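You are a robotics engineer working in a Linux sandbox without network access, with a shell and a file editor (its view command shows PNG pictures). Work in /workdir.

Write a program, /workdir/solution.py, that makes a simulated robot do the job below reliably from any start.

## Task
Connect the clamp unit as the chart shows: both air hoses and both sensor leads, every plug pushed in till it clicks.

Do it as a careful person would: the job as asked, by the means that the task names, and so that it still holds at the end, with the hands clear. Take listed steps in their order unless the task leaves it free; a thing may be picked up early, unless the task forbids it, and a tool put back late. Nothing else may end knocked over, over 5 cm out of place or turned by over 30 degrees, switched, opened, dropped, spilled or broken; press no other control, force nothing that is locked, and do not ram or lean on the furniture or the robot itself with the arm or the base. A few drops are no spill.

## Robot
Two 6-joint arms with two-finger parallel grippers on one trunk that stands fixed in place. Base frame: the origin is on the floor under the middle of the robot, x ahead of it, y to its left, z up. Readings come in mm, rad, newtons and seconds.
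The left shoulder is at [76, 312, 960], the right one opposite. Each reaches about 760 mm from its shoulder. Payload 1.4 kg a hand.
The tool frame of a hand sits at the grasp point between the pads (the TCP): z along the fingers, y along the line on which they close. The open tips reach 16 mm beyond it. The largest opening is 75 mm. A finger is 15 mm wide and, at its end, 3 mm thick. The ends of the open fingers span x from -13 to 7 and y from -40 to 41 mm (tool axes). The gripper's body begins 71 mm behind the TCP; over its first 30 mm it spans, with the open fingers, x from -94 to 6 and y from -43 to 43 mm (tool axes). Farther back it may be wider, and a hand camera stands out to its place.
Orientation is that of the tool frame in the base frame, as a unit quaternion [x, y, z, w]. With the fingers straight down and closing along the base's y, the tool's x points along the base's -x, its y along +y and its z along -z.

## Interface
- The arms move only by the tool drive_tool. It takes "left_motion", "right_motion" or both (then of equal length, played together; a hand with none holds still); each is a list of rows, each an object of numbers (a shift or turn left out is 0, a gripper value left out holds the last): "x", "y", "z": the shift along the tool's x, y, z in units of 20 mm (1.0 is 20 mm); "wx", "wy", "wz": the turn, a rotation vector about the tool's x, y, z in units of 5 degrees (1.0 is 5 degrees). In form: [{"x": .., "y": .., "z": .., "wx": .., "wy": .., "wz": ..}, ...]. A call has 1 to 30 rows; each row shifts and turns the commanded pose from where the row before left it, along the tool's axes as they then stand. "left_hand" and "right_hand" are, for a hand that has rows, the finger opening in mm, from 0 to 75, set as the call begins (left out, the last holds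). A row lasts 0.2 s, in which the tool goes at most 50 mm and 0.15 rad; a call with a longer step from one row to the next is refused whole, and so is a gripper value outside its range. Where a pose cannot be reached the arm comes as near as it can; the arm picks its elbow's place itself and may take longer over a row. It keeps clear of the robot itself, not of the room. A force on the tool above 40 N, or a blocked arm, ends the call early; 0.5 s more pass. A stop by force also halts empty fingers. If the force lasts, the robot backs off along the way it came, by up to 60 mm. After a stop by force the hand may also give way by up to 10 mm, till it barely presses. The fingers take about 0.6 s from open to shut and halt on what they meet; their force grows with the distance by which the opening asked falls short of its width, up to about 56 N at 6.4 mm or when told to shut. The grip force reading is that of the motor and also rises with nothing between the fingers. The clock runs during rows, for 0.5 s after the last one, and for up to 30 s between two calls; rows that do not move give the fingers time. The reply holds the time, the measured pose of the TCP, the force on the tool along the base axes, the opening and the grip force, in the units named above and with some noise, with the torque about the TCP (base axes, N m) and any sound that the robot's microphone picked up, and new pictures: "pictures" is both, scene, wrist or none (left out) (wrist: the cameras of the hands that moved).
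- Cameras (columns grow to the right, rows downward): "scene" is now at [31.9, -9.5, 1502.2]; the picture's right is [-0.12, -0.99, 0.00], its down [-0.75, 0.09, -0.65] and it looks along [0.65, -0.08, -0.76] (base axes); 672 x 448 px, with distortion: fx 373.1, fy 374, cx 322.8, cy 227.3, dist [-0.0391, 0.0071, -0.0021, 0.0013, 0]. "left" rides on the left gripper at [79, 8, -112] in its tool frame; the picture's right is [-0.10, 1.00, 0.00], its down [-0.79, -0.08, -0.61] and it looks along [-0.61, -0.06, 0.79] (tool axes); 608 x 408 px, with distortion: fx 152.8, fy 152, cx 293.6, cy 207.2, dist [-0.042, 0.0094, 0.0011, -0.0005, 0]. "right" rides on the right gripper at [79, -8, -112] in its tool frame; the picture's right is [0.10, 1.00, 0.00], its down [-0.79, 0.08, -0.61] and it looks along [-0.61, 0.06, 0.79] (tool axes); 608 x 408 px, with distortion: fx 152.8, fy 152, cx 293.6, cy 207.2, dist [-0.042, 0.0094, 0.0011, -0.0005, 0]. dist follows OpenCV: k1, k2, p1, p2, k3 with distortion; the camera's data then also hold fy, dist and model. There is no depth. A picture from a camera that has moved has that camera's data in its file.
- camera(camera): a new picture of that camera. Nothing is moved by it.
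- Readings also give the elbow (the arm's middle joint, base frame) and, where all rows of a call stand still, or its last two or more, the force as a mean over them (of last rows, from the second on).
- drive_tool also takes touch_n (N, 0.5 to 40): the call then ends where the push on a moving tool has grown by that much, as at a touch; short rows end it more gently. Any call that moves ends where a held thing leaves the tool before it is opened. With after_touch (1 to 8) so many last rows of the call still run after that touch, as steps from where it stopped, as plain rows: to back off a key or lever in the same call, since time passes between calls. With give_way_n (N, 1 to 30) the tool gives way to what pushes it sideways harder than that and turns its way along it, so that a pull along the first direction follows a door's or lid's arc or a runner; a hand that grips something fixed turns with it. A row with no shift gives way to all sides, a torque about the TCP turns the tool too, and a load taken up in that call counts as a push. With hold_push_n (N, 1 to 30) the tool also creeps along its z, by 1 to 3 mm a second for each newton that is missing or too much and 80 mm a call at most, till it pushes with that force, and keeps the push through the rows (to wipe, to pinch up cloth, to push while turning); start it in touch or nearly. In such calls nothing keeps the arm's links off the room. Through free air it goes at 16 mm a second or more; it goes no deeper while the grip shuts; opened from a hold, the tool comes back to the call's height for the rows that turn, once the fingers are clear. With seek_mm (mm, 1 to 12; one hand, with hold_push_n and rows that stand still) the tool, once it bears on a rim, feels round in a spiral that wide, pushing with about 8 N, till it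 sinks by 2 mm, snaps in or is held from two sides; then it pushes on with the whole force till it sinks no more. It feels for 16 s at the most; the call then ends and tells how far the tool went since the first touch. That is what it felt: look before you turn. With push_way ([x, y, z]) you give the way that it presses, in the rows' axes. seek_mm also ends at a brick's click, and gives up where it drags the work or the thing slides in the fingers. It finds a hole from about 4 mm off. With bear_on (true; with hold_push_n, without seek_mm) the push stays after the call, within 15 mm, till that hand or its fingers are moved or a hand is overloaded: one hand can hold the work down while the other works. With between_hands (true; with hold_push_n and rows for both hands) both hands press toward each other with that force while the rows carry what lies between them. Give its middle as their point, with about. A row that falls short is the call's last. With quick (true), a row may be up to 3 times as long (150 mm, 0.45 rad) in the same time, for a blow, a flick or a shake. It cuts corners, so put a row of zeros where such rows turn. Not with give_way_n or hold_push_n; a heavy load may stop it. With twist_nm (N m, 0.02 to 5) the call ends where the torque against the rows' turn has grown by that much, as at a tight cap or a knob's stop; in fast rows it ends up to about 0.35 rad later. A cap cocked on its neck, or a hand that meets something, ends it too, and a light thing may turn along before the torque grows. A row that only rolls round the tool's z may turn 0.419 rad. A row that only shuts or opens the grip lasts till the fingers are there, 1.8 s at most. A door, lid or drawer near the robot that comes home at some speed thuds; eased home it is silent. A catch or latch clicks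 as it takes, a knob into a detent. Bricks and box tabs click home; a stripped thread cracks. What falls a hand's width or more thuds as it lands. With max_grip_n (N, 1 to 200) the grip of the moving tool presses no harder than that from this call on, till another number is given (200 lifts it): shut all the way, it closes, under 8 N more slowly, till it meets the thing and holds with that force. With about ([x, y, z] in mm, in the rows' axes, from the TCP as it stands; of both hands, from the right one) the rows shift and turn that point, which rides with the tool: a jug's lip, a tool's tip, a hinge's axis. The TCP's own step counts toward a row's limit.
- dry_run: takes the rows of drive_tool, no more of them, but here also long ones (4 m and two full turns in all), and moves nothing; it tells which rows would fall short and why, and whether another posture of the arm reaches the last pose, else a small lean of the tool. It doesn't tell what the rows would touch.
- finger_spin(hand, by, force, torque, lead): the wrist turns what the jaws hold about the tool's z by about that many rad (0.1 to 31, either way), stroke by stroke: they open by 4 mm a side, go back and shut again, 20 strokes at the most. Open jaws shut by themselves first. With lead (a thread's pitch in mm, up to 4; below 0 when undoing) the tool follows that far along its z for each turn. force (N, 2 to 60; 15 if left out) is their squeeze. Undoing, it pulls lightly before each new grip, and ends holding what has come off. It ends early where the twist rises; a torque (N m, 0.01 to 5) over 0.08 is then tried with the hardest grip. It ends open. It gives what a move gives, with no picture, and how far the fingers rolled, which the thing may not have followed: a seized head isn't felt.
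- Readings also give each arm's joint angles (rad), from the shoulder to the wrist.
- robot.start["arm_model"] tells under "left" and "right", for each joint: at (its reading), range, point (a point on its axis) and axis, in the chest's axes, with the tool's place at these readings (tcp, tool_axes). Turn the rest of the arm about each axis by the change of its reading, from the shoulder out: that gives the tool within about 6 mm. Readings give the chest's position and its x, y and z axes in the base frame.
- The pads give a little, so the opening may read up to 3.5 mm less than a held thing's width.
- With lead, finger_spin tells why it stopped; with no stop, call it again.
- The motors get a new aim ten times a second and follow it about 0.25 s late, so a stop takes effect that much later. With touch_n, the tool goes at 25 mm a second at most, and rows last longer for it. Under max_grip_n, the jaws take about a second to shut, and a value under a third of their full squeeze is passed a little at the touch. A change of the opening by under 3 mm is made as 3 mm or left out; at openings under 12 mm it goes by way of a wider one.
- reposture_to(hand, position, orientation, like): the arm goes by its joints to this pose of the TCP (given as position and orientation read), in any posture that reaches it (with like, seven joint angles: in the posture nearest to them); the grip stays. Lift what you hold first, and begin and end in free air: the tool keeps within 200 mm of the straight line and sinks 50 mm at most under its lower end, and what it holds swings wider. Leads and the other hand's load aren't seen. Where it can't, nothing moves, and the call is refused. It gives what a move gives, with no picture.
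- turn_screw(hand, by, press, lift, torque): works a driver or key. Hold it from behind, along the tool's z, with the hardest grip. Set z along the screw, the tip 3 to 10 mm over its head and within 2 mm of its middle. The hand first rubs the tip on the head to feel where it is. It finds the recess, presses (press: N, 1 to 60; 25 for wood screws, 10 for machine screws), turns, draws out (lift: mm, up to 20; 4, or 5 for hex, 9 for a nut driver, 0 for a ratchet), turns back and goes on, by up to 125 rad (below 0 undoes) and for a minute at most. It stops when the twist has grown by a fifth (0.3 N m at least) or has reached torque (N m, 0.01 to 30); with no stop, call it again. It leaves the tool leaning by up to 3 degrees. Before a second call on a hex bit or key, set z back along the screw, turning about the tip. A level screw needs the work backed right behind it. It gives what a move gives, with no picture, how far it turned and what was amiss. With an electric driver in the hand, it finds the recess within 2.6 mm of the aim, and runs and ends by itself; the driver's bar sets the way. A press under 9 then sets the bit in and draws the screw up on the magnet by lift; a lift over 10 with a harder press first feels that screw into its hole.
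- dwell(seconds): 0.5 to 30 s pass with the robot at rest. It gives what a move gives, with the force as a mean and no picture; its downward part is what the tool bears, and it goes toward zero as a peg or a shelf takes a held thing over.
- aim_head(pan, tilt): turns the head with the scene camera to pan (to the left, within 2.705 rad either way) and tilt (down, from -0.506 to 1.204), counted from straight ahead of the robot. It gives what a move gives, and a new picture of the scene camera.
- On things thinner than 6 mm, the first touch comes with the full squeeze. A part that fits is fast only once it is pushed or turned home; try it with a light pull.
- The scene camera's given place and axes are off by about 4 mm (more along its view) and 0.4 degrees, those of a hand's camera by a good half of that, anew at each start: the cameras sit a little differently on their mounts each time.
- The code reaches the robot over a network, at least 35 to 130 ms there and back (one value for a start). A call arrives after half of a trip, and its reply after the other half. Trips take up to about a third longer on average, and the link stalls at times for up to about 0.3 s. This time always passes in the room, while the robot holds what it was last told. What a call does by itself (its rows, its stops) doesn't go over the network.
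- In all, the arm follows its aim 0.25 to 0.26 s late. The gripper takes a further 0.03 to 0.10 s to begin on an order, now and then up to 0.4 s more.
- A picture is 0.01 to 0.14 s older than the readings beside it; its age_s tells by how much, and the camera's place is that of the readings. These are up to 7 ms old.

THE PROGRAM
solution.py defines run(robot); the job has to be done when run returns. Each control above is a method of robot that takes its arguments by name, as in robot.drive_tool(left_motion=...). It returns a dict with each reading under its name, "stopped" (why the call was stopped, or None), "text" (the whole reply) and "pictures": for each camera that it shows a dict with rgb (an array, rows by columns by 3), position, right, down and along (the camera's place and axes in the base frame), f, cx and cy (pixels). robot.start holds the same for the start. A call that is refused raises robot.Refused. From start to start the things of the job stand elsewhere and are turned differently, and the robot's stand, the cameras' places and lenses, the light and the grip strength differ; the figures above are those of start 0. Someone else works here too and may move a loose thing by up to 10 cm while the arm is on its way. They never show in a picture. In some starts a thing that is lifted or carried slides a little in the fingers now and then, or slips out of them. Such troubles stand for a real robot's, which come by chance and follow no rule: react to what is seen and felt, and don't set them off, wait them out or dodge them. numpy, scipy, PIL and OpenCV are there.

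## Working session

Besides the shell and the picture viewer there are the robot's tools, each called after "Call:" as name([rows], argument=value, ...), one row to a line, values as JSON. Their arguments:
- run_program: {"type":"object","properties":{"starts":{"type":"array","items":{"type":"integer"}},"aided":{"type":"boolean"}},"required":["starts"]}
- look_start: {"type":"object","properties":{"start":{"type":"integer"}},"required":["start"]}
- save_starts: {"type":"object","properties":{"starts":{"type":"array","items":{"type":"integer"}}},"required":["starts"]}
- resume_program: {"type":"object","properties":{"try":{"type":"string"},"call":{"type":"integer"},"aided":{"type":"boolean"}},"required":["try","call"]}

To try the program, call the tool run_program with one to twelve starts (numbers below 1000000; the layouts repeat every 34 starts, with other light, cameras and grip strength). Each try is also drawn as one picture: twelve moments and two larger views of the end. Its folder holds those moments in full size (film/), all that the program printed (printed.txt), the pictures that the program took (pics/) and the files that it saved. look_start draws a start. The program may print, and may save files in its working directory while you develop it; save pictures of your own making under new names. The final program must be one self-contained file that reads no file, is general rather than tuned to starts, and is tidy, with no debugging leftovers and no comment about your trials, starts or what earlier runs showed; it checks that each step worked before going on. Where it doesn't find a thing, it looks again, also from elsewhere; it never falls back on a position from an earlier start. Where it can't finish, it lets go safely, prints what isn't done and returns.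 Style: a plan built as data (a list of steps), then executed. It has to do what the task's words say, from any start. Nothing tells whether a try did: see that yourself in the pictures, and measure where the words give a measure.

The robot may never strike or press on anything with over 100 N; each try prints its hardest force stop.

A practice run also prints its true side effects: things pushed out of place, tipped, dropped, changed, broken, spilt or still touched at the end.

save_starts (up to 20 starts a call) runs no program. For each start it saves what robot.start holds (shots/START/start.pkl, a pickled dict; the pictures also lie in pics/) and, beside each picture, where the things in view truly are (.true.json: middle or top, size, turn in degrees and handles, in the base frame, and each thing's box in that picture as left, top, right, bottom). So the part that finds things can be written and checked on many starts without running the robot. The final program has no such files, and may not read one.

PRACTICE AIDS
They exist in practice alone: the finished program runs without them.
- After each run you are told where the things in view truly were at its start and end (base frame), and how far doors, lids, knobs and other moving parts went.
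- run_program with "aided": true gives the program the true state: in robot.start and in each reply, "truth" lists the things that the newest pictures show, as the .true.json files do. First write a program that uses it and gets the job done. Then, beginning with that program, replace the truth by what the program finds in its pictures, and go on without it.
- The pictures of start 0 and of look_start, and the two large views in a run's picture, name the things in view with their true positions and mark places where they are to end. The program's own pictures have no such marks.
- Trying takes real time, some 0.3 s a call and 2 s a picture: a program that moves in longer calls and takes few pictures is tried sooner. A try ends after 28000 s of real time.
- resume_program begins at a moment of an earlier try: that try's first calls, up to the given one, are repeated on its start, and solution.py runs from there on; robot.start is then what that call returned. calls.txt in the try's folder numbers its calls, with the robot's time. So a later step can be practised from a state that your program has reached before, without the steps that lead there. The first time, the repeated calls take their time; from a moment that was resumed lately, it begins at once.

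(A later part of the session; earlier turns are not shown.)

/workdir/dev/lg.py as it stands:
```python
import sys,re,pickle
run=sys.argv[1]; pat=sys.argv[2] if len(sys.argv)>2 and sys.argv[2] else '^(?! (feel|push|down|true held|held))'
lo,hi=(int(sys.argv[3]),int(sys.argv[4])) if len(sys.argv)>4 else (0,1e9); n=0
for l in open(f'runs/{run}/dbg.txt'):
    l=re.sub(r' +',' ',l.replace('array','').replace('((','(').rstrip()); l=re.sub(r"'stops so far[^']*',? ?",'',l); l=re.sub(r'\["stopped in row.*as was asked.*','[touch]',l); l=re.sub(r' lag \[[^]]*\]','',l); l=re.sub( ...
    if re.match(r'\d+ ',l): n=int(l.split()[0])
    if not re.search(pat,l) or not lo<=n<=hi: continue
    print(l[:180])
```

Call:
run_program(starts=[166,147,149,154,167,159,148,152,151,158,156,160], aided=true)

```text
start 166: the program ran to its end; ended at 722 s after 389 calls; force stops 0; side effects: none; picture: runs/026_start166/film.png
truly, at the start (base frame, mm): blue air hose middle [636.0, 456.0, 744.0]; blue hose plug middle [546.0, 508.0, 747.0], turned -99.0 degrees; blue hose plug middle [534.0, 433.0, 747.0], turned -99.0 degrees; black air hose middle [338.0, 168.0, 744.0]; black hose plug middle [334.0, 358.0, 747.0], turned 1.0 degrees; black hose plug middle [342.0, -21.0, 747.0], turned 1.0 degrees; yellow sensor lead middle [392.0, -230.0, 744.0]; yellow sensor plug middle [395.0, -41.0, 747.0], turned -1.0 degrees; yellow sensor plug middle [392.0, -419.0, 748.0], turned -4.0 degrees; green sensor lead middle [432.0, -349.0, 744.0]; green sensor plug middle [335.0, -311.0, 747.0], turned -89.0 degrees; green sensor plug middle [336.0, -387.0, 747.0], turned -90.0 degrees
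truly, at the end (base frame, mm): blue air hose middle [354.0, 201.0, 781.0]; blue hose plug middle [450.0, 155.0, 790.0], turned 90.0 degrees; blue hose plug middle [450.0, 245.0, 790.0], turned 90.0 degrees; black air hose middle [360.0, 188.0, 781.0]; black hose plug middle [450.0, 295.0, 790.0], turned -89.0 degrees; black hose plug middle [449.0, 80.0, 790.0], turned 90.0 degrees; yellow sensor lead middle [363.0, -99.0, 776.0]; yellow sensor plug middle [449.0, 10.0, 790.0], turned -89.0 degrees; yellow sensor plug middle [449.0, -210.0, 790.0], turned -88.0 degrees; green sensor lead middle [364.0, -167.0, 775.0]; green sensor plug middle [449.0, -255.0, 791.0], turned 89.0 degrees; green sensor plug middle [449.0, -85.0, 790.0], turned 90.0 degrees
In the step connect: the plug of the yellow lead is not between the fingers
All eight plugs clicked and are in their sockets.

start 147: the program ran to its end; ended at 543 s after 290 calls; force stops 0; side effects: none; picture: runs/026_start147/film.png
truly, at the start (base frame, mm): blue air hose middle [610.0, 503.0, 744.0]; blue hose plug middle [512.0, 536.0, 747.0], turned -87.0 degrees; blue hose plug middle [516.0, 460.0, 747.0], turned -87.0 degrees; black air hose middle [399.0, 291.0, 744.0]; black hose plug middle [381.0, 480.0, 747.0], turned 5.0 degrees; black hose plug middle [416.0, 103.0, 747.0], turned 5.0 degrees; yellow sensor lead middle [326.0, -68.0, 744.0]; yellow sensor plug middle [333.0, 121.0, 747.0], turned -2.0 degrees; yellow sensor plug middle [319.0, -257.0, 747.0], turned -2.0 degrees; green sensor lead middle [663.0, -331.0, 744.0]; green sensor plug middle [559.0, -325.0, 747.0], turned -72.0 degrees; green sensor plug middle [583.0, -397.0, 747.0], turned -72.0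 degrees
truly, at the end (base frame, mm): blue air hose middle [354.0, 251.0, 780.0]; blue hose plug middle [449.0, 205.0, 790.0], turned 90.0 degrees; blue hose plug middle [450.0, 295.0, 790.0], turned 90.0 degrees; black air hose middle [360.0, 236.0, 782.0]; black hose plug middle [449.0, 344.0, 790.0], turned -88.0 degrees; black hose plug middle [449.0, 130.0, 790.0], turned 90.0 degrees; yellow sensor lead middle [363.0, -50.0, 778.0]; yellow sensor plug middle [449.0, 60.0, 790.0], turned -89.0 degrees; yellow sensor plug middle [449.0, -160.0, 790.0], turned 90.0 degrees; green sensor lead middle [361.0, -120.0, 779.0]; green sensor plug middle [449.0, -205.0, 790.0], turned 90.0 degrees; green sensor plug middle [449.0, -35.0, 790.0], turned 90.0 degrees
All eight plugs clicked and are in their sockets.

start 149: the program ran to its end; ended at 598 s after 307 calls; force stops 0; side effects: none; picture: runs/026_start149/film.png
truly, at the start (base frame, mm): blue air hose middle [604.0, 363.0, 744.0]; blue hose plug middle [549.0, 450.0, 747.0], turned -126.0 degrees; blue hose plug middle [504.0, 389.0, 747.0], turned -126.0 degrees; black air hose middle [457.0, 268.0, 744.0]; black hose plug middle [446.0, 457.0, 747.0], turned 3.0 degrees; black hose plug middle [468.0, 79.0, 747.0], turned 3.0 degrees; yellow sensor lead middle [421.0, -318.0, 744.0]; yellow sensor plug middle [429.0, -128.0, 747.0], turned -2.0 degrees; yellow sensor plug middle [414.0, -507.0, 747.0], turned -2.0 degrees; green sensor lead middle [638.0, -475.0, 744.0]; green sensor plug middle [548.0, -422.0, 747.0], turned -99.0 degrees; green sensor plug middle [536.0, -497.0, 747.0], turned -99.0 degrees
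truly, at the end (base frame, mm): blue air hose middle [404.0, 151.0, 780.0]; blue hose plug middle [499.0, 105.0, 790.0], turned 90.0 degrees; blue hose plug middle [500.0, 195.0, 790.0], turned 90.0 degrees; black air hose middle [410.0, 137.0, 782.0]; black hose plug middle [499.0, 244.0, 790.0], turned -88.0 degrees; black hose plug middle [499.0, 30.0, 790.0], turned 90.0 degrees; yellow sensor lead middle [413.0, -149.0, 776.0]; yellow sensor plug middle [499.0, -40.0, 790.0], turned -90.0 degrees; yellow sensor plug middle [499.0, -260.0, 790.0], turned -90.0 degrees; green sensor lead middle [411.0, -220.0, 779.0]; green sensor plug middle [499.0, -305.0, 790.0], turned 90.0 degrees; green sensor plug middle [499.0, -135.0, 790.0], turned 90.0 degrees
All eight plugs clicked and are in their sockets.

start 154: the program ran to its end; ended at 568 s after 289 calls; force stops 0; side effects: none; picture: runs/026_start154/film.png
truly, at the start (base frame, mm): blue air hose middle [551.0, 404.0, 744.0]; blue hose plug middle [472.0, 465.0, 747.0], turned -103.0 degrees; blue hose plug middle [445.0, 394.0, 747.0], turned -105.0 degrees; black air hose middle [405.0, 324.0, 744.0]; black hose plug middle [385.0, 512.0, 747.0], turned 6.0 degrees; black hose plug middle [424.0, 135.0, 747.0], turned 6.0 degrees; yellow sensor lead middle [333.0, -188.0, 744.0]; yellow sensor plug middle [327.0, 1.0, 747.0], turned 2.0 degrees; yellow sensor plug middle [340.0, -377.0, 747.0], turned 2.0 degrees; green sensor lead middle [589.0, -406.0, 744.0]; green sensor plug middle [490.0, -373.0, 747.0], turned -87.0 degrees; green sensor plug middle [494.0, -449.0, 747.0], turned -87.0 degrees
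truly, at the end (base frame, mm): blue air hose middle [354.0, 201.0, 780.0]; blue hose plug middle [449.0, 155.0, 790.0], turned 90.0 degrees; blue hose plug middle [449.0, 245.0, 790.0], turned 90.0 degrees; black air hose middle [360.0, 188.0, 781.0]; black hose plug middle [449.0, 294.0, 790.0], turned -88.0 degrees; black hose plug middle [449.0, 80.0, 790.0], turned -93.0 degrees; yellow sensor lead middle [363.0, -99.0, 776.0]; yellow sensor plug middle [449.0, 10.0, 790.0], turned -89.0 degrees; yellow sensor plug middle [449.0, -210.0, 790.0], turned -92.0 degrees; green sensor lead middle [362.0, -170.0, 779.0]; green sensor plug middle [449.0, -255.0, 790.0], turned 90.0 degrees; green sensor plug middle [449.0, -85.0, 790.0], turned 90.0 degrees
All eight plugs clicked and are in their sockets.

start 167: the program ran to its end; ended at 548 s after 298 calls; force stops 0; side effects: none; picture: runs/026_start167/film.png
truly, at the start (base frame, mm): blue air hose middle [563.0, 309.0, 744.0]; blue hose plug middle [470.0, 355.0, 747.0], turned -95.0 degrees; blue hose plug middle [463.0, 279.0, 747.0], turned -95.0 degrees; black air hose middle [409.0, 99.0, 744.0]; black hose plug middle [399.0, 288.0, 747.0], turned 3.0 degrees; black hose plug middle [420.0, -90.0, 747.0], turned 3.0 degrees; yellow sensor lead middle [349.0, -285.0, 744.0]; yellow sensor plug middle [317.0, -98.0, 747.0], turned 10.0 degrees; yellow sensor plug middle [381.0, -471.0, 747.0], turned 10.0 degrees; green sensor lead middle [557.0, -556.0, 744.0]; green sensor plug middle [488.0, -479.0, 747.0], turned -117.0 degrees; green sensor plug middle [454.0, -547.0, 747.0], turned -117.0 degrees
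truly, at the end (base frame, mm): blue air hose middle [354.0, 101.0, 781.0]; blue hose plug middle [449.0, 55.0, 790.0], turned 89.0 degrees; blue hose plug middle [450.0, 145.0, 790.0], turned 90.0 degrees; black air hose middle [360.0, 87.0, 782.0]; black hose plug middle [449.0, 194.0, 790.0], turned -89.0 degrees; black hose plug middle [449.0, -20.0, 790.0], turned 90.0 degrees; yellow sensor lead middle [363.0, -198.0, 778.0]; yellow sensor plug middle [449.0, -90.0, 790.0], turned -90.0 degrees; yellow sensor plug middle [449.0, -310.0, 790.0], turned -90.0 degrees; green sensor lead middle [361.0, -270.0, 780.0]; green sensor plug middle [449.0, -355.0, 790.0], turned 90.0 degrees; green sensor plug middle [449.0, -185.0, 790.0], turned 90.0 degrees
All eight plugs clicked and are in their sockets.

start 159: the program ran to its end; ended at 632 s after 344 calls; force stops 1, the hardest at 58 N; side effects: none; picture: runs/026_start159/film.png
truly, at the start (base frame, mm): blue air hose middle [525.0, 321.0, 744.0]; blue hose plug middle [427.0, 354.0, 747.0], turned -87.0 degrees; blue hose plug middle [431.0, 278.0, 747.0], turned -87.0 degrees; black air hose middle [367.0, 143.0, 744.0]; black hose plug middle [319.0, 326.0, 747.0], turned 15.0 degrees; black hose plug middle [415.0, -41.0, 747.0], turned 15.0 degrees; yellow sensor lead middle [399.0, -391.0, 744.0]; yellow sensor plug middle [421.0, -203.0, 747.0], turned -7.0 degrees; yellow sensor plug middle [377.0, -579.0, 747.0], turned -7.0 degrees; green sensor lead middle [551.0, -572.0, 744.0]; green sensor plug middle [459.0, -525.0, 747.0], turned -96.0 degrees; green sensor plug middle [451.0, -600.0, 747.0], turned -96.0 degrees; connection chart middle [690.0, -251.0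, 903.0], turned -90.0 degrees
truly, at the end (base frame, mm): blue air hose middle [356.0, 56.0, 774.0]; blue hose plug middle [449.0, 5.0, 790.0], turned 90.0 degrees; blue hose plug middle [449.0, 95.0, 790.0], turned 90.0 degrees; black air hose middle [303.0, 78.0, 730.0]; black hose plug middle [449.0, 144.0, 790.0], turned -88.0 degrees; black hose plug middle [222.0, 24.0, 585.0], turned -153.0 degrees; yellow sensor lead middle [362.0, -250.0, 776.0]; yellow sensor plug middle [449.0, -140.0, 790.0], turned -90.0 degrees; yellow sensor plug middle [449.0, -360.0, 789.0], turned 93.0 degrees; green sensor lead middle [361.0, -320.0, 778.0]; green sensor plug middle [449.0, -405.0, 790.0], turned 89.0 degrees; green sensor plug middle [449.0, -235.0, 790.0], turned 90.0 degrees
In the step connect: the plug is not in the fingers
In the step connect: no hand can take a plug of the yellow lead
In the step connect: the right arm: stopped in row 5 (right hand): the force on the tool passed its limit at 58 N (the readings are from after the stop); the commanded pose is now the measured one
black hose: the plug has left socket OPEN
Not done: black hose to OPEN

start 148: the program ran to its end; ended at 599 s after 313 calls; force stops 0; side effects: none; picture: runs/026_start148/film.png
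truly, at the start (base frame, mm): blue air hose middle [680.0, 328.0, 744.0]; blue hose plug middle [582.0, 363.0, 747.0], turned -88.0 degrees; blue hose plug middle [585.0, 287.0, 747.0], turned -88.0 degrees; black air hose middle [402.0, 175.0, 744.0]; black hose plug middle [367.0, 362.0, 747.0], turned 10.0 degrees; black hose plug middle [436.0, -11.0, 747.0], turned 10.0 degrees; yellow sensor lead middle [433.0, -363.0, 744.0]; yellow sensor plug middle [451.0, -175.0, 747.0], turned -5.0 degrees; yellow sensor plug middle [414.0, -552.0, 747.0], turned -5.0 degrees; green sensor lead middle [696.0, -454.0, 744.0]; green sensor plug middle [595.0, -480.0, 747.0], turned -55.0 degrees; green sensor plug middle [639.0, -542.0, 747.0], turned -55.0 degrees
truly, at the end (base frame, mm): blue air hose middle [404.0, 101.0, 781.0]; blue hose plug middle [499.0, 55.0, 790.0], turned 89.0 degrees; blue hose plug middle [500.0, 145.0, 790.0], turned 90.0 degrees; black air hose middle [410.0, 88.0, 782.0]; black hose plug middle [500.0, 195.0, 790.0], turned -89.0 degrees; black hose plug middle [499.0, -20.0, 790.0], turned 89.0 degrees; yellow sensor lead middle [412.0, -199.0, 778.0]; yellow sensor plug middle [499.0, -90.0, 790.0], turned -90.0 degrees; yellow sensor plug middle [499.0, -310.0, 790.0], turned -91.0 degrees; green sensor lead middle [411.0, -270.0, 780.0]; green sensor plug middle [499.0, -355.0, 790.0], turned 90.0 degrees; green sensor plug middle [499.0, -185.0, 790.0], turned 90.0 degrees
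All eight plugs clicked and are in their sockets.

start 152: the program ran to its end; ended at 657 s after 371 calls; force stops 0; side effects: none; picture: runs/026_start152/film.png
truly, at the start (base frame, mm): blue air hose middle [532.0, 237.0, 744.0]; blue hose plug middle [455.0, 299.0, 747.0], turned -113.0 degrees; blue hose plug middle [425.0, 230.0, 747.0], turned -113.0 degrees; black air hose middle [354.0, 47.0, 744.0]; black hose plug middle [314.0, 232.0, 747.0], turned 12.0 degrees; black hose plug middle [394.0, -138.0, 747.0], turned 12.0 degrees; yellow sensor lead middle [323.0, -283.0, 744.0]; yellow sensor plug middle [332.0, -94.0, 747.0], turned -3.0 degrees; yellow sensor plug middle [314.0, -472.0, 747.0], turned -3.0 degrees; green sensor lead middle [483.0, -576.0, 744.0]; green sensor plug middle [409.0, -504.0, 747.0], turned -113.0 degrees; green sensor plug middle [379.0, -574.0, 747.0], turned -113.0 degrees
truly, at the end (base frame, mm): blue air hose middle [355.0, 41.0, 780.0]; blue hose plug middle [449.0, 5.0, 790.0], turned 90.0 degrees; blue hose plug middle [449.0, 95.0, 790.0], turned 90.0 degrees; black air hose middle [360.0, 37.0, 780.0]; black hose plug middle [449.0, 144.0, 790.0], turned -88.0 degrees; black hose plug middle [449.0, -70.0, 790.0], turned 90.0 degrees; yellow sensor lead middle [363.0, -250.0, 776.0]; yellow sensor plug middle [449.0, -140.0, 790.0], turned -89.0 degrees; yellow sensor plug middle [449.0, -360.0, 790.0], turned 90.0 degrees; green sensor lead middle [361.0, -320.0, 779.0]; green sensor plug middle [449.0, -405.0, 790.0], turned 90.0 degrees; green sensor plug middle [449.0, -235.0, 790.0], turned 90.0 degrees
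In the step connect: the plug of the black hose is not between the fingers
All eight plugs clicked and are in their sockets.

start 151: the program ran to its end; ended at 718 s after 392 calls; force stops 0; side effects: none; picture: runs/026_start151/film.png
truly, at the start (base frame, mm): blue air hose middle [551.0, 416.0, 744.0]; blue hose plug middle [491.0, 501.0, 747.0], turned -123.0 degrees; blue hose plug middle [450.0, 437.0, 747.0], turned -123.0 degrees; black air hose middle [325.0, 171.0, 744.0]; black hose plug middle [339.0, 360.0, 747.0], turned -4.0 degrees; black hose plug middle [312.0, -18.0, 747.0], turned -4.0 degrees; yellow sensor lead middle [333.0, -120.0, 744.0]; yellow sensor plug middle [339.0, 69.0, 747.0], turned -2.0 degrees; yellow sensor plug middle [327.0, -310.0, 747.0], turned -2.0 degrees; green sensor lead middle [592.0, -367.0, 744.0]; green sensor plug middle [489.0, -357.0, 747.0], turned -74.0 degrees; green sensor plug middle [510.0, -430.0, 747.0], turned -74.0 degrees
truly, at the end (base frame, mm): blue air hose middle [354.0, 201.0, 780.0]; blue hose plug middle [450.0, 155.0, 790.0], turned 90.0 degrees; blue hose plug middle [450.0, 245.0, 790.0], turned 90.0 degrees; black air hose middle [360.0, 187.0, 781.0]; black hose plug middle [449.0, 294.0, 790.0], turned -88.0 degrees; black hose plug middle [449.0, 80.0, 790.0], turned 90.0 degrees; yellow sensor lead middle [363.0, -100.0, 778.0]; yellow sensor plug middle [449.0, 10.0, 790.0], turned -90.0 degrees; yellow sensor plug middle [449.0, -210.0, 790.0], turned 91.0 degrees; green sensor lead middle [361.0, -170.0, 780.0]; green sensor plug middle [449.0, -255.0, 790.0], turned 90.0 degrees; green sensor plug middle [449.0, -85.0, 790.0], turned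 90.0 degrees
In the step connect: the plug did not click into socket 2
All eight plugs clicked and are in their sockets.

start 158: the program ran to its end; ended at 683 s after 394 calls; force stops 1, the hardest at 40 N; side effects: none; picture: runs/026_start158/film.png
truly, at the start (base frame, mm): blue air hose middle [536.0, 321.0, 744.0]; blue hose plug middle [448.0, 375.0, 747.0], turned -100.0 degrees; blue hose plug middle [434.0, 301.0, 747.0], turned -100.0 degrees; black air hose middle [326.0, 111.0, 744.0]; black hose plug middle [330.0, 300.0, 747.0], turned -1.0 degrees; black hose plug middle [322.0, -79.0, 747.0], turned -1.0 degrees; yellow sensor lead middle [370.0, -228.0, 744.0]; yellow sensor plug middle [418.0, -44.0, 747.0], turned -15.0 degrees; yellow sensor plug middle [322.0, -411.0, 747.0], turned -15.0 degrees; green sensor lead middle [525.0, -467.0, 744.0]; green sensor plug middle [424.0, -495.0, 747.0], turned -54.0 degrees; green sensor plug middle [469.0, -556.0, 747.0], turned -54.0 degrees; connection chart middle [707.0, -142.0, 903.0], turned -84.0 degrees
truly, at the end (base frame, mm): blue air hose middle [354.0, 102.0, 781.0]; blue hose plug middle [449.0, 55.0, 790.0], turned 90.0 degrees; blue hose plug middle [449.0, 145.0, 790.0], turned 89.0 degrees; black air hose middle [360.0, 88.0, 782.0]; black hose plug middle [450.0, 195.0, 790.0], turned -89.0 degrees; black hose plug middle [448.0, -19.0, 790.0], turned 88.0 degrees; yellow sensor lead middle [363.0, -200.0, 777.0]; yellow sensor plug middle [449.0, -90.0, 790.0], turned -90.0 degrees; yellow sensor plug middle [449.0, -310.0, 790.0], turned 90.0 degrees; green sensor lead middle [362.0, -269.0, 778.0]; green sensor plug middle [449.0, -355.0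, 790.0], turned 89.0 degrees; green sensor plug middle [449.0, -185.0, 790.0], turned 90.0 degrees
In the step connect: the right arm: stopped in row 6 (right hand): the force on the tool passed its limit at 40 N (the readings are from after the stop); the commanded pose is now the measured one
All eight plugs clicked and are in their sockets.

start 156: the program ran to its end; ended at 632 s after 357 calls; force stops 0; side effects: none; picture: runs/026_start156/film.png
truly, at the start (base frame, mm): blue air hose middle [544.0, 356.0, 744.0]; blue hose plug middle [441.0, 350.0, 747.0], turned -65.0 degrees; blue hose plug middle [472.0, 281.0, 747.0], turned -65.0 degrees; black air hose middle [357.0, 128.0, 744.0]; black hose plug middle [341.0, 317.0, 747.0], turned 5.0 degrees; black hose plug middle [373.0, -61.0, 747.0], turned 5.0 degrees; yellow sensor lead middle [369.0, -251.0, 744.0]; yellow sensor plug middle [418.0, -68.0, 747.0], turned -15.0 degrees; yellow sensor plug middle [319.0, -434.0, 747.0], turned -15.0 degrees; green sensor lead middle [614.0, -573.0, 744.0]; green sensor plug middle [547.0, -494.0, 747.0], turned -118.0 degrees; green sensor plug middle [511.0, -561.0, 747.0], turned -118.0 degrees
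truly, at the end (base frame, mm): blue air hose middle [354.0, 101.0, 781.0]; blue hose plug middle [449.0, 55.0, 790.0], turned 90.0 degrees; blue hose plug middle [449.0, 145.0, 790.0], turned 90.0 degrees; black air hose middle [360.0, 87.0, 782.0]; black hose plug middle [449.0, 194.0, 790.0], turned -88.0 degrees; black hose plug middle [449.0, -20.0, 790.0], turned 90.0 degrees; yellow sensor lead middle [363.0, -200.0, 777.0]; yellow sensor plug middle [449.0, -90.0, 790.0], turned -89.0 degrees; yellow sensor plug middle [449.0, -310.0, 790.0], turned 88.0 degrees; green sensor lead middle [361.0, -270.0, 779.0]; green sensor plug middle [449.0, -355.0, 790.0], turned 90.0 degrees; green sensor plug middle [449.0, -185.0, 790.0], turned 90.0 degrees
In the step connect: the fingers did not get round the plug
All eight plugs clicked and are in their sockets.

start 160: the program ran to its end; ended at 616 s after 339 calls; force stops 0; side effects: none; picture: runs/026_start160/film.png
truly, at the start (base frame, mm): blue air hose middle [683.0, 378.0, 744.0]; blue hose plug middle [581.0, 396.0, 747.0], turned -79.0 degrees; blue hose plug middle [596.0, 321.0, 747.0], turned -79.0 degrees; black air hose middle [462.0, 95.0, 744.0]; black hose plug middle [458.0, 284.0, 747.0], turned 1.0 degrees; black hose plug middle [466.0, -95.0, 747.0], turned 1.0 degrees; yellow sensor lead middle [365.0, -221.0, 744.0]; yellow sensor plug middle [359.0, -31.0, 747.0], turned 2.0 degrees; yellow sensor plug middle [370.0, -410.0, 747.0], turned 2.0 degrees; green sensor lead middle [612.0, -504.0, 744.0]; green sensor plug middle [532.0, -439.0, 747.0], turned -107.0 degrees; green sensor plug middle [509.0, -511.0, 747.0], turned -108.0 degrees
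truly, at the end (base frame, mm): blue air hose middle [404.0, 102.0, 781.0]; blue hose plug middle [499.0, 55.0, 790.0], turned 90.0 degrees; blue hose plug middle [499.0, 145.0, 790.0], turned 89.0 degrees; black air hose middle [410.0, 87.0, 782.0]; black hose plug middle [500.0, 195.0, 790.0], turned -89.0 degrees; black hose plug middle [499.0, -20.0, 790.0], turned 90.0 degrees; yellow sensor lead middle [413.0, -200.0, 778.0]; yellow sensor plug middle [499.0, -90.0, 790.0], turned -90.0 degrees; yellow sensor plug middle [499.0, -310.0, 790.0], turned 90.0 degrees; green sensor lead middle [411.0, -269.0, 779.0]; green sensor plug middle [499.0, -355.0, 790.0], turned 90.0 degrees; green sensor plug middle [499.0, -185.0, 790.0], turned 90.0 degrees
In the step connect: the right arm: stopped in row 8 (right hand): the arm was blocked; the commanded pose is now the measured one
All eight plugs clicked and are in their sockets.
```

```bash
cd /workdir && python3 dev/lg.py 026_start159 '^plan|TROUBLE|truth|touch|between|shut|held|eased|seat|found|resync' | cut -c1-230 | head -90
```

```text
 found blue hose [([-31.6, 482.5, 7.2, 0.5, -177.8]), 0.93), ([-28.4, 406.8, 7.2, 0.5, -176.6]), 0.93)]
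 found black hose [([-49.8, 94.4, 7.2, -0.2, -74.4]), 0.92), ([-141.7, 449., 7.2, -0.7, 104.3]), 0.92)]
 truth [([-25., 489., 7.]), -87.0, 90), ([-21., 413., 7.]), -87.0, 90)]
 truth [([-133., 461., 7.]), 15.0, 90), ([-38., 94., 7.]), 15.0, 90)]
 found green lead [([-7.8, -471.7, 7.2, 0.5, 176.8]), 0.95), ([-1.1, -395.1, 7.2, 0.5, 175.1]), 0.95)]
 found yellow lead [([-86.3, -445.7, 7.2, -0.3, -97.4]), 0.95), ([-41.5, -76.4, 7.2, 0.3, 82.8]), 0.94)]
 truth [([4., -390., 7.]), -96.0, 90), ([-4., -465., 7.]), -96.0, 90)]
 truth [([-33., -68., 7.]), -7.0, 90), ([-78., -444., 7.]), -7.0, 90)]
 found black hose [([-49.8, 94.4, 7.2, -0.2, -74.1]), 0.92), ([-141.7, 449.1, 7.2, -0.5, 104.1]), 0.92)]
 truth [([-133., 461., 7.]), 15.0, 90), ([-38., 94., 7.]), 15.0, 90)]
plan black hose OPEN left F [-49.8 94.4 7.2 -0.2 -74.1] 28.0 0.0 [0. 30. 31.5 5.5]
 found black hose [([-49.5, 93.8, 6.8, -0.8, -75.4]), 0.94)]
17 touch 0.66 sunk -0.1 at [-50.75 100.01 17.] F [0.8, -0.1, 2.3] w 35.1 0.3 [touch]
 between [-49.8 95.8 7.4 -0.2 -76.1] 0.94 miss [-1. 3.1 0.2 0.9 -0.5 -0.6]
18 shut at [-49.74 100.21 16.79] F [-0.9, 0.5, -0.4] w 12.7 54.1
 held [-0.98 -0. 11.13] [-0.88 -0. 0.48]
 true held [10. 5. -0.] 92.0 91
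 true held [9. 6. -2.] 90.0 90
 eased [14.37 -1.99 3.84] [1.11 -0.78 -5.32] True
 found black hose [([-125.5, 333., 7.2, -0.4, 71.3]), 0.93)]
 truth [([-115., 344., 7.]), -18.0, 90), ([-4., 65., 50.]), 90.0, 90)]
plan black hose 2 left F [-125.5 333. 7.2 -0.4 71.3] 28.0 0.0 [0.]
 found black hose [([-126.7, 333.5, 7.2, -0.5, 72.]), 0.95)]
48 touch 0.77 sunk -0.6 at [-130.04 327.21 17.13] F [0.5, -1.6, 4.6] w 34.6 0.1 [touch]
 between [-127.8 332.2 7.4 -0.6 72.9] 0.95 miss [0.1 -1.8 0.2 -0.3 0.1 1.2]
49 shut at [-130.94 327.62 17.34] F [0.3, 0.2, 0.7] w 13.5 53.7
 held [-1.59 -0. 11.46] [-0.89 0. 0.47]
 true held [11. 5. -0.] -90.0 90
 eased [14.45 -0.55 2.55] [1.91 -1.02 -8.46] True
resync [4.6 4.3 1.5 0.6 0.6 0.6]
 found yellow lead [([-86.2, -445.6, 7.2, -0.3, -97.2]), 0.95), ([-41.6, -76.5, 7.2, 0.4, 83.4]), 0.94), ([-71.3, -311.8, 7.1, 0., 83.3]), 0.75)]
 truth [([-33., -68., 7.]), -7.0, 90), ([-78., -444., 7.]), -7.0, 90)]
plan yellow lead X2 right F [-86.2 -445.6 7.2 -0.3 -97.2] 28.0 0.0 [30. 4. 4.48 34.48]
 found yellow lead [([-83.4, -460.7, 8., -2.3, -97.]), 0.96), ([-78.4, -439.6, 8.1, 4.6, 68.2]), 0.75)]
78 touch 0.00 sunk -4.5 at [-79.97 -455.3 21.19] F [0.2, 0.1, 4.2] w 35.1 0.0 [touch]
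 between [-85.7 -455.5 7.2 -0. -97.] 0.96 miss [-4.8 7.3 0. 0.1 0.5 0.5]
83 touch 0.00 sunk -4.0 at [-87.44 -447.97 20.75] F [-2.3, 1.8, 4.1] w 34.8 0.0 [touch]
 between [-85.6 -455.8 7.2 0.1 -97.] 0.96 miss [2.7 -0.4 -0. 0. 0.3 0.4]
84 shut at [-86.06 -448.09 21.25] F [-0.5, 0.3, 0.3] w 12.7 53.5
 held [-2.14 0. 11.95] [-0.88 0. 0.47]
 true held [8. 4. 1.] 99.0 94
 true held [8. 4. 0.] 97.0 93
 eased [16.21 2.54 2.09] [0.96 -0.15 -12.91] True
 found yellow lead [([-40.9, 55.7, 7.2, 0.2, 59.8]), 0.93), ([-114.2, -143.1, 7.2, -0.1, -98.2]), 0.77), ([-69.1, -234., 7.1, 0.6, 154.8]), 0.76)]
 truth [([-29., 65., 7.]), -28.0, 90), ([-5., -225., 49.]), 94.0, 92)]
plan yellow lead SWITCH right F [-40.9 55.7 7.2 0.2 59.8] 42.0 0.0 [10.75 23.04]
 found yellow lead [([-42.1, 57., 7.4, -0.2, 62.]), 0.97)]
113 touch 0.49 sunk -23.0 at [-43.56 53.72 38.34] F [-4.7, -7.5, 11.4] w 34.8 0.3 [touch]
 between [-44.6 57. 7.2 0. 60.9] 0.95 miss [-6.2 -6.1 -22.8 -2.6 -0.1 -1.9]
118 touch 0.56 sunk -30.9 at [-46.53 47.92 46.39] F [-1.0, -2.9, 4.0] w 34.6 0.3 [touch]
 between [-41.6 58.4 7.2 -0. 62.2] 0.96 miss [-0.6 1.7 -30.6 -2.4 1.4 0.5]
119 shut at [-55.28 49.24 43.63] F [-2.7, -2.5, 3.5] w 4.3 53.8
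TROUBLE 119 the plug is not in the fingers
resync [10.3 -2.2 -16.6 1.4 -2.5 0.6]
 found yellow lead [([-114., -145., 7.2, -0., -96.8]), 0.77), ([-69.5, -233.5, 7.1, 0.6, 154.1]), 0.76), ([-103.5, -177.8, 7.2, -0.1, -69.]), 0.75)]
 truth [([-29., 65., 7.]), -28.0, 90), ([-5., -225., 49.]), 94.0, 92)]
 found yellow lead [([-33., -237.2, 7.1, -0.1, -24.3]), 0.89), ([-50.1, -229.3, 7.1, -0.7, -35.7]), 0.8), ([-65.1, -218.9, 7.1, -0.3, -46.2]), 0.79)]
TROUBLE 127 no hand can take a plug of the yellow lead
 found blue hose [([-28.1, 407., 7.2, 0.5, -177.]), 0.93), ([-31.6, 482.4, 7.2, 0.7, -177.4]), 0.93)]
 truth [([-25., 489., 7.]), -87.0, 90), ([-21., 413., 7.]), -87.0, 90)]
plan blue hose None left B [-28.1 407. 7.2 0.5 -177.] 14.0 0.0 [inf inf inf inf 10.26 11.93]
 found blue hose [([-27.7, 408.6, 7.2, 1.8, -177.2]), 0.96)]
134 touch 0.73 sunk 0.3 at [-23.55 408.27 16.54] F [-2.2, 0.1, 0.9] w 35.4 0.1 [touch]
 between [-28.1 408.3 7.2 0. -177.1] 0.95 miss [-2.5 0.3 -0. 0.3 0. -0.1]
135 shut at [-23.95 408.28 16.56] F [1.0, -0.2, 2.1] w 12.7 53.5
 found blue hose [([-110.1, 459.7, 7.2, 0.6, -107.1]), 0.93), ([-2.3, 441.3, 7.2, 0.6, -89.5]), 0.93), ([-44.6, 596.5, 7.4, -1.2, 142.4]), 0.75)]
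 truth [([-101., 462., 7.]), -17.0, 90), ([8., 444., 7.]), 1.0, 90)]
plan blue hose 4 left F [-2.3 441.3 7.2 0.6 -89.5] 28.0 0.0 [28. 28. 0. 25.]
 found blue hose [([0.2, 444.6, 7.6, 0.5, -89.6]), 0.96)]
147 touch 0.00 sunk 0.1 at [2.7 451.43 16.61] F [1.8, 2.2, 3.9] w 34.8 0.1 [touch]
 between [0.1 445.4 7.2 0.4 -89.1] 0.96 miss [-2.7 1.5 -0. 0.4 0.1 0.7]
148 shut at [-0.11 451.13 16.61] F [-0.5, 0.1, 1.7] w 12.7 53.9
 held [-1.58 -0. 11.69] [-0.88 0. 0.48]
 true held [10. 5. -0.] 89.0 91
 eased [15.73 -0.07 2.58] [-1.8 1.2 -11.51] True
resync [-0.3 4.4 -4.2 0.6 -0.1 0.5]
 found blue hose [([-36.8, 133.8, 7.2, 0.2, -14.]), 0.94)]
 truth [([-24., 138., 7.]), 76.0, 90), ([-4., 230., 50.]), 89.0, 90)]
plan blue hose SHUT left F [-36.8 133.8 7.2 0.2 -14.] 28.0 0.0 [0.]
 found blue hose [([-38.4, 133.9, 7.7, -0.2, -14.3]), 0.96)]
181 touch 0.57 sunk 0.1 at [-46.04 133.1 16.65] F [-2.1, 0.5, 6.1] w 34.6 0.1 [touch]
 between [-36.9 133.5 7.2 0.5 -15.] 0.96 miss [1.9 2.5 -0. 0.4 0.2 -0.8]
182 shut at [-45.05 133.89 16.55] F [0.4, 0.3, 0.5] w 13.5 54.4
 held [-2.55 0. 12.19] [-0.88 -0. 0.48]
 true held [9. 5. 0.] 90.0 90
 eased [15.4 -0.17 1.12] [-0.77 0.25 -4.36] True
 found green lead [([-7.9, -471.8, 7.2, 0.6, 177.]), 0.95), ([-1.2, -395.7, 7.2, 0.6, 176.8]), 0.95)]
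 truth [([4., -390., 7.]), -96.0, 90), ([-4., -465., 7.]), -96.0, 90)]
plan green lead None right B [-7.9 -471.8 7.2 0.6 177.] 14.0 0.0 [inf inf inf inf 10.88 13.67]
 found green lead [([-7.2, -470., 7.3, 1., 174.1]), 0.97)]
```

View /workdir/runs/026_start159/film.png

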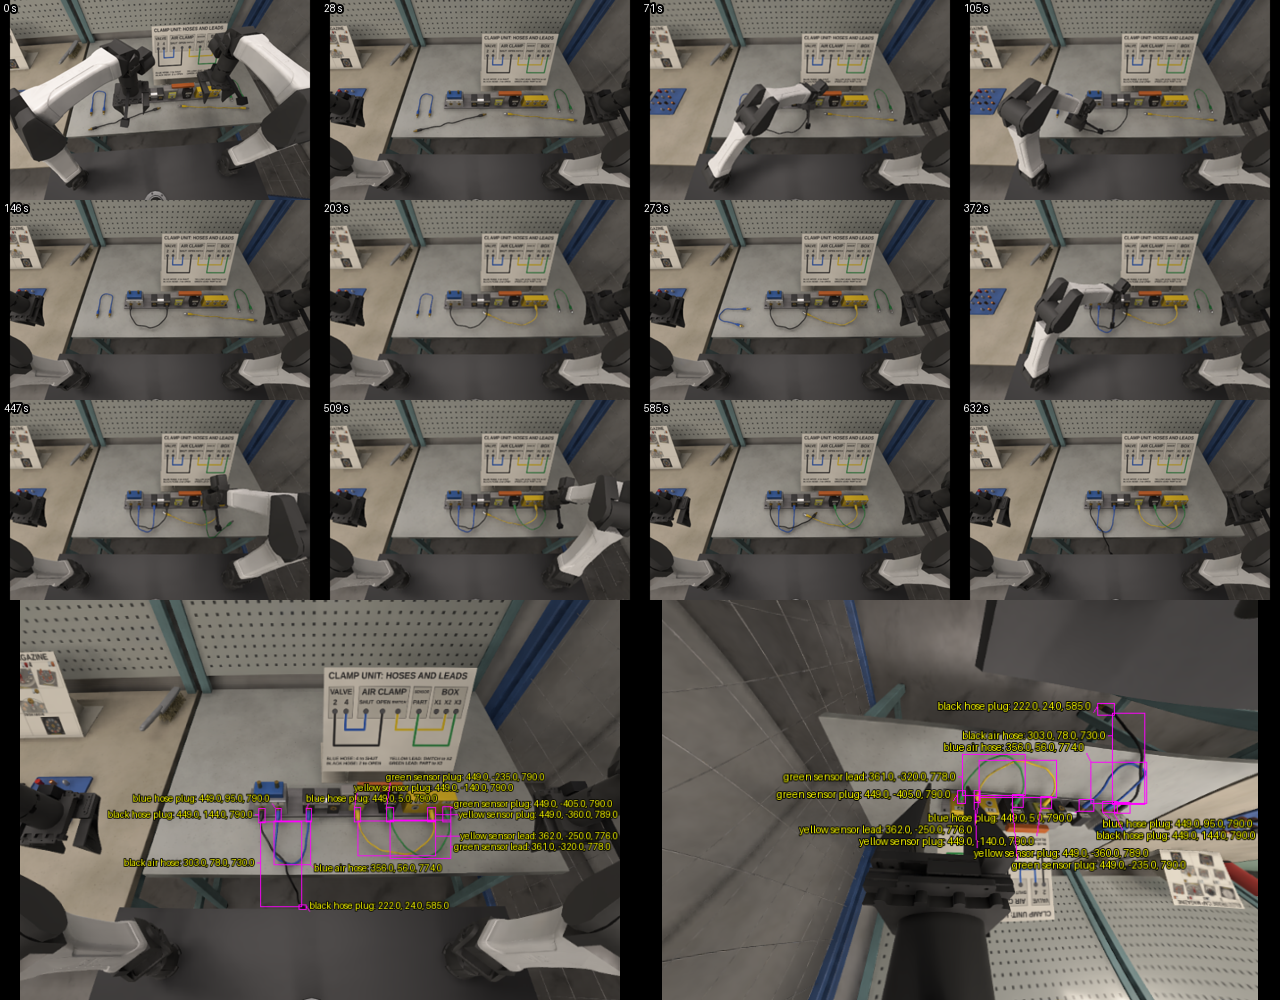

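```bash
cd /workdir && for s in 166 152 156; do echo "=== $s"; n=$(grep -m1 TROUBLE runs/026_start$s/dbg.txt | cut -d' ' -f2); python3 dev/lg.py 026_start$s '^plan|TROUBLE|truth|touch|between|shut|held|eased|found|down|hover' $((n-22)) $((n+16)) | cut -c1-200; done
```

```text
=== 166
126 hover 0.61 at [-43.87 -270.22 81.94] F [-0.5, -0.5, 0.6] w 34.6 0.1
 found yellow lead [([-30., -283.9, 7.6, -0.4, -53.9]), 0.97), ([-45.9, -268.9, 8.3, 3.7, 146.5]), 0.83)]
 down -14.2 [-1.39 2.61 2.5]
 down 0.0 [-0.09 2.8 3.]
130 touch 0.56 sunk -0.7 at [-36.17 -274.33 16.14] F [-0.1, 2.8, 3.0] w 34.6 0.1 [touch]
 between [-30. -283.8 7.2 0. -53.8] 0.0 miss [-1.7 -2.5 0.1 0.5 0.7 0.1]
TROUBLE 130 the plug of the yellow lead is not between the fingers
 found yellow lead [([-28.5, -285.7, 7.2, -0.1, -52.2]), 0.92), ([-68.7, -22.1, 7.2, -0., 36.]), 0.81), ([-112.6, -144.8, 7.2, 0.1, -88.4]), 0.8)]
 truth [([-18., -10., 50.]), -89.0, 90), ([-31., -288., 7.]), -143.0, 90)]
plan yellow lead X2 right F [-28.5 -285.7 7.2 -0.1 -52.2] 35.0 27.0 [5.65]
133 hover 0.69 at [-42.86 -272.82 82.09] F [-0.4, -1.0, 1.3] w 34.6 0.1
 found yellow lead [([-29.8, -283.6, 7.6, -0.6, -53.9]), 0.97)]
 down -13.3 [-1.8 0.51 3.6]
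136 touch 0.61 sunk -0.4 at [-36.65 -277.65 16.54] F [-1.8, 0.5, 3.6] w 34.6 0.1 [touch]
 between [-30.1 -283.7 7.2 0.1 -52.3] 0.96 miss [-1.8 -2.6 0. 0.2 -0. 1.4]
137 shut at [-39.8 -279.92 16.01] F [-5.6, 0.9, 10.9] w 14.2 51.5
 held [-1.51 -0. 12.11] [-0.82 -0. 0.58]
 true held [-0. -0. 0.] -101.0 94
 eased [3.85 1.18 -0.13] [0.37 -0.07 -7.05] False
=== 152
127 hover 0.68 at [-172.27 318.1 82.77] F [0.0, 0.6, 1.7] w 35.0 0.0
 found black hose [([-162.7, 339.8, 7.9, -2.1, 81.1]), 0.94)]
 down -8.8 [-0.3 -1. 3.2]
130 touch 0.63 sunk -4.4 at [-165.4 328.65 20.12] F [-0.3, -1.0, 3.2] w 35.0 0.3 [touch]
 between [-162.5 359.7 7.3 -0.4 74.2] 0.14 miss [-0.3 21.2 -4.3 -0.1 -0.7 -7.6]
TROUBLE 130 the plug of the black hose is not between the fingers
 found black hose [([-163.1, 331.8, 7.2, -0.8, 82.]), 0.94)]
 truth [([-158., 342., 7.]), -8.0, 90), ([-10., 65., 50.]), 89.0, 90)]
plan black hose 2 left F [-163.1 331.8 7.2 -0.8 82.] 28.0 -9.0 [2.18]
133 hover 0.78 at [-169.83 324.35 85.02] F [-0.4, -0.9, 0.3] w 34.5 0.1
 found black hose [([-164., 332.7, 7.1, -1.3, 82.2]), 0.95)]
 down -10.7 [0.8 -1.5 1.9]
 down 0.0 [1.29 -2.2 3.9]
137 touch 0.55 sunk -1.7 at [-167.33 325.09 18.17] F [1.3, -2.2, 3.9] w 34.5 0.0 [touch]
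 between [-165.7 328.2 7.4 -0.9 82.3] 0.95 miss [-0.7 -4.2 0.2 -0.6 -0.2 0.5]
 down -9.1 [1. -0.7 0.]
 down -0.1 [-0.01 -1.8 1.1]
142 touch 0.54 sunk -1.6 at [-169.03 322.66 18.08] F [0.0, -1.8, 1.1] w 34.5 0.0 [touch]
 between [-165.7 328.1 7.4 -0.9 82.] 0.95 miss [1.1 -1.8 0.3 -1.3 -0.2 -0.]
143 shut at [-168.54 322.16 18.18] F [0.0, 0.2, -0.4] w 13.5 60.2
 held [-1.69 -0. 11.49] [-0.88 0. 0.48]
=== 156
273 shut at [48.31 -487.24 17.58] F [-0.7, 0.9, -0.5] w 12.9 57.6
 down -17.1 [0.2 -0.3 4.9]
 found green lead [([1.1, -443.6, 7.2, 0.2, 61.7]), 0.95), ([58.4, -438.7, 7.2, 0.5, 69.4]), 0.94)]
 truth [([52., -438., 7.]), 167.0, 90), ([-4., -444., 7.]), 155.0, 90)]
plan green lead PART right F [1.1 -443.6 7.2 0.2 61.7] 28.0 0.0 [25. 0. 27.76 27.76]
280 hover 0.90 at [-2.79 -441.76 86.8] F [1.1, -1.0, 1.7] w 34.7 0.1
 found green lead [([-3.9, -441.3, 7.4, -0., 63.2]), 0.97), ([52.6, -438.2, 7.3, -0., 76.3]), 0.97)]
 down -13.0 [1.37 -2.12 3.5]
283 touch 0.93 sunk -2.8 at [-6.21 -445.98 19.12] F [1.4, -2.1, 3.5] w 34.7 0.2 [touch]
 between [-2.9 -443.9 7. 0.4 63.1] 0.95 miss [-0.2 -4.6 -0.1 -0.9 0.5 -0.1]
 down -10.0 [2.09 -0.83 2.5]
 down 0.0 [2.18 -1.83 2.1]
288 touch 0.98 sunk -3.1 at [-4.92 -449.92 19.63] F [2.2, -1.8, 2.1] w 34.7 0.1 [touch]
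 between [-0.7 -438.4 7.1 0.3 63.6] 0.94 miss [0.9 4.7 -3.2 -0.9 1. 0.2]
 down -5.6 [-2.48 1.53 0.5]
 down 0.3 [-1.89 1.03 0.4]
293 touch 0.91 sunk -2.9 at [-5.42 -446.25 19.54] F [-1.9, 1.0, 0.4] w 34.7 0.0 [touch]
 between [-3.6 -444.3 6.9 0.6 63.6] 0.95 miss [-1.7 -4.7 -0.2 -0.6 0.9 -0.2]
TROUBLE 295 the fingers did not get round the plug
 found green lead [([1., -443.8, 7.2, 0.2, 62.]), 0.95), ([57.7, -437.8, 7.2, 0.4, 72.9]), 0.94)]
 truth [([52., -438., 7.]), 167.0, 90), ([-4., -444., 7.]), 155.0, 90)]
plan green lead PART right F [1. -443.8 7.2 0.2 62.] 35.0 0.0 [27.07 2.08 28.21 28.21]
298 hover 0.84 at [-12.74 -453.74 80.6] F [-0.2, 0.3, -0.2] w 34.7 0.1
 found green lead [([-3.4, -441.5, 7.4, -0.3, 63.5]), 0.97)]
 down -11.9 [1.57 -2.42 2.7]
 down -0.2 [-0.79 0.51 3.6]
302 touch 0.94 sunk -2.4 at [-7.05 -451.04 18.65] F [-0.8, 0.5, 3.6] w 34.7 0.0 [touch]
 between [-3.1 -444. 7.1 0.1 63.2] 0.94 miss [-0.4 -1.1 -0.1 -0.4 -0. 0.1]
303 shut at [-6.74 -450.45 18.66] F [-0.8, 0.4, 0.9] w 12.6 57.9
 held [-1.82 -0. 12.51] [-0.82 0. 0.58]
 true held [-1. -3. -1.] 90.0 90
 eased [14.42 0.56 3.2] [0.57 -0.49 -11.07] True
 found green lead [([-108.4, -261.9, 7.2, -0.1, -55.]), 0.94), ([-178.3, -120.6, 7.2, -0.3, 86.5]), 0.82), ([-133.8, -102.5, 7.2, 0.1, 7.3]), 0.74)]
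 truth [([-111., -267., 7.]), 35.0, 90), ([-15., -109., 50.]), 90.0, 90)]
plan green lead X3 right F [-108.4 -261.9 7.2 -0.1 -55.] 28.0 0.0 [0.]
```

```bash
cd /workdir && for s in 158 160; do echo "=== $s"; n=$(grep -m1 TROUBLE runs/026_start$s/dbg.txt | cut -d' ' -f2); python3 dev/lg.py 026_start$s '^plan|TROUBLE|touch|between|shut|held|eased|down|hover|front|push' $((n-28)) $((n+1)) | cut -c1-200; done
```

```text
=== 158
142 front 0.74 tip [-9.94 0.32 7.51] at [-50.49 -9.61 65.97] F [-1.0, -0.8, 0.0] w 12.6 57.8
 true held [-14. -12. -2.] -106.0 83
143 front 0.75 tip [-10.55 -0.64 4.53] at [-50.88 -10.25 63.28] F [-2.3, -1.6, 0.7] w 12.6 57.9
 true held [-14. -12. -2.] -106.0 83
 push 6 [4.3 -1.19 6.49] [-3.02 0.14 -0.2] [0.2 0.3 -0.1]
 push 8 [5.29 -1.28 6.68] [-9.29 -1.27 1.47] [0.2 0.5 0.2]
 push 10 [5.99 -2.04 6.88] [-9.76 0.24 1.] [0.1 0.5 0.1]
 push 12 [6.42 -1.67 7.52] [-12.35 -0.97 -0.88] [-0.1 0.1 0.1]
 push 15 [8.13 -2.09 7.2] [-11.86 0.36 1.06] [-0. 0.3 0.2]
 push 18 [7.63 -2.46 7.11] [-25.31 -3.13 10.12] [0.6 0.1 -0.1]
 push 21 [8.4 -3.16 7.51] [-18.4 3.33 7.96] [0.6 0.1 -0.1]
 push 23 [7.38 -2.11 6.91] [-33.45 -5.37 16.49] [0.7 0. -0.]
 push 25 [9.43 -3.11 7.99] [-16.36 4.55 3.47] [0.2 0.3 -0.1]
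 push 27 [7.93 -2.01 6.75] [-34.49 -6.06 15.4] [0.4 -0.2 0.]
 push 29 [10.04 -3.41 7.82] [-21.24 3.05 6.23] [0.2 0.1 0.2]
TROUBLE 163 the right arm: stopped in row 6 (right hand): the force on the tool passed its limit at 40 N (the readings are from after the stop); the commanded pose is now the measu
 down -18.1 [-1. -0.8 0.7]
 down -0.1 [-0.2 0.1 0.1]
plan yellow lead SWITCH right F [-44.6 -10.5 7.2 -0.1 8.1] 28.0 0.0 [30. 4. 0. 30.]
=== 160
87 hover 0.61 at [-151.93 35.63 84.68] F [0.3, 0.2, 0.6] w 35.0 0.0
 down -11.6 [-0.4 -2. 4.6]
90 touch 0.63 sunk -3.0 at [-154.67 40.41 19.85] F [-0.4, -2.0, 4.6] w 35.0 0.1 [touch]
 between [-156. 50.8 7.3 -0.2 91.9] 0.97 miss [-1.5 3.1 -2.9 -0.4 -0.4 0.3]
91 shut at [-156.57 41.01 19.85] F [-0.8, -1.4, -0.5] w 12.6 51.8
 held [-1.81 0. 15.11] [-0.88 0. 0.47]
95 front 0.75 tip [-8.16 0.52 1.13] at [-48.45 -9.42 62.65] F [-1.5, -1.1, -0.3] w 12.6 51.9
 true held [-4. -2. 2.] -88.0 91
 push 6 [5.1 -2.67 1.28] [-2.83 0.95 1.08] [0.2 0.2 0.2]
 push 8 [5.19 -2.88 1.6] [-10.73 -0.95 2.73] [0.1 0.1 0.4]
 push 10 [5.35 -2.96 2.1] [-9.93 -0.09 1.2] [-0. 0.1 0.2]
 push 12 [5.4 -3.12 2.21] [-12.08 -0.76 -0.33] [-0.1 -0. 0.2]
 push 15 [5.86 -3.51 1.99] [-14.39 0.42 2.05] [0. 0.1 0.]
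 push 18 [5.75 -3.54 1.09] [-19.43 -0.55 6.63] [0.1 0.1 -0.1]
 push 21 [5.75 -3.53 0.74] [-24.2 -1.5 6.71] [0.5 -0.1 -0.2]
 push 23 [6.6 -4.13 0.52] [-21.05 1.36 6.84] [0.5 -0. -0.2]
TROUBLE 110 the right arm: stopped in row 8 (right hand): the arm was blocked; the commanded pose is now the measured one
 down -19.3 [1.1 1.4 1.6]
 down -0.2 [-0.8 0. 2.8]
plan yellow lead SWITCH right F [-49.3 -10.9 7.2 -0.2 8.9] 28.0 0.0 [30. 4. 0. 30.]
```

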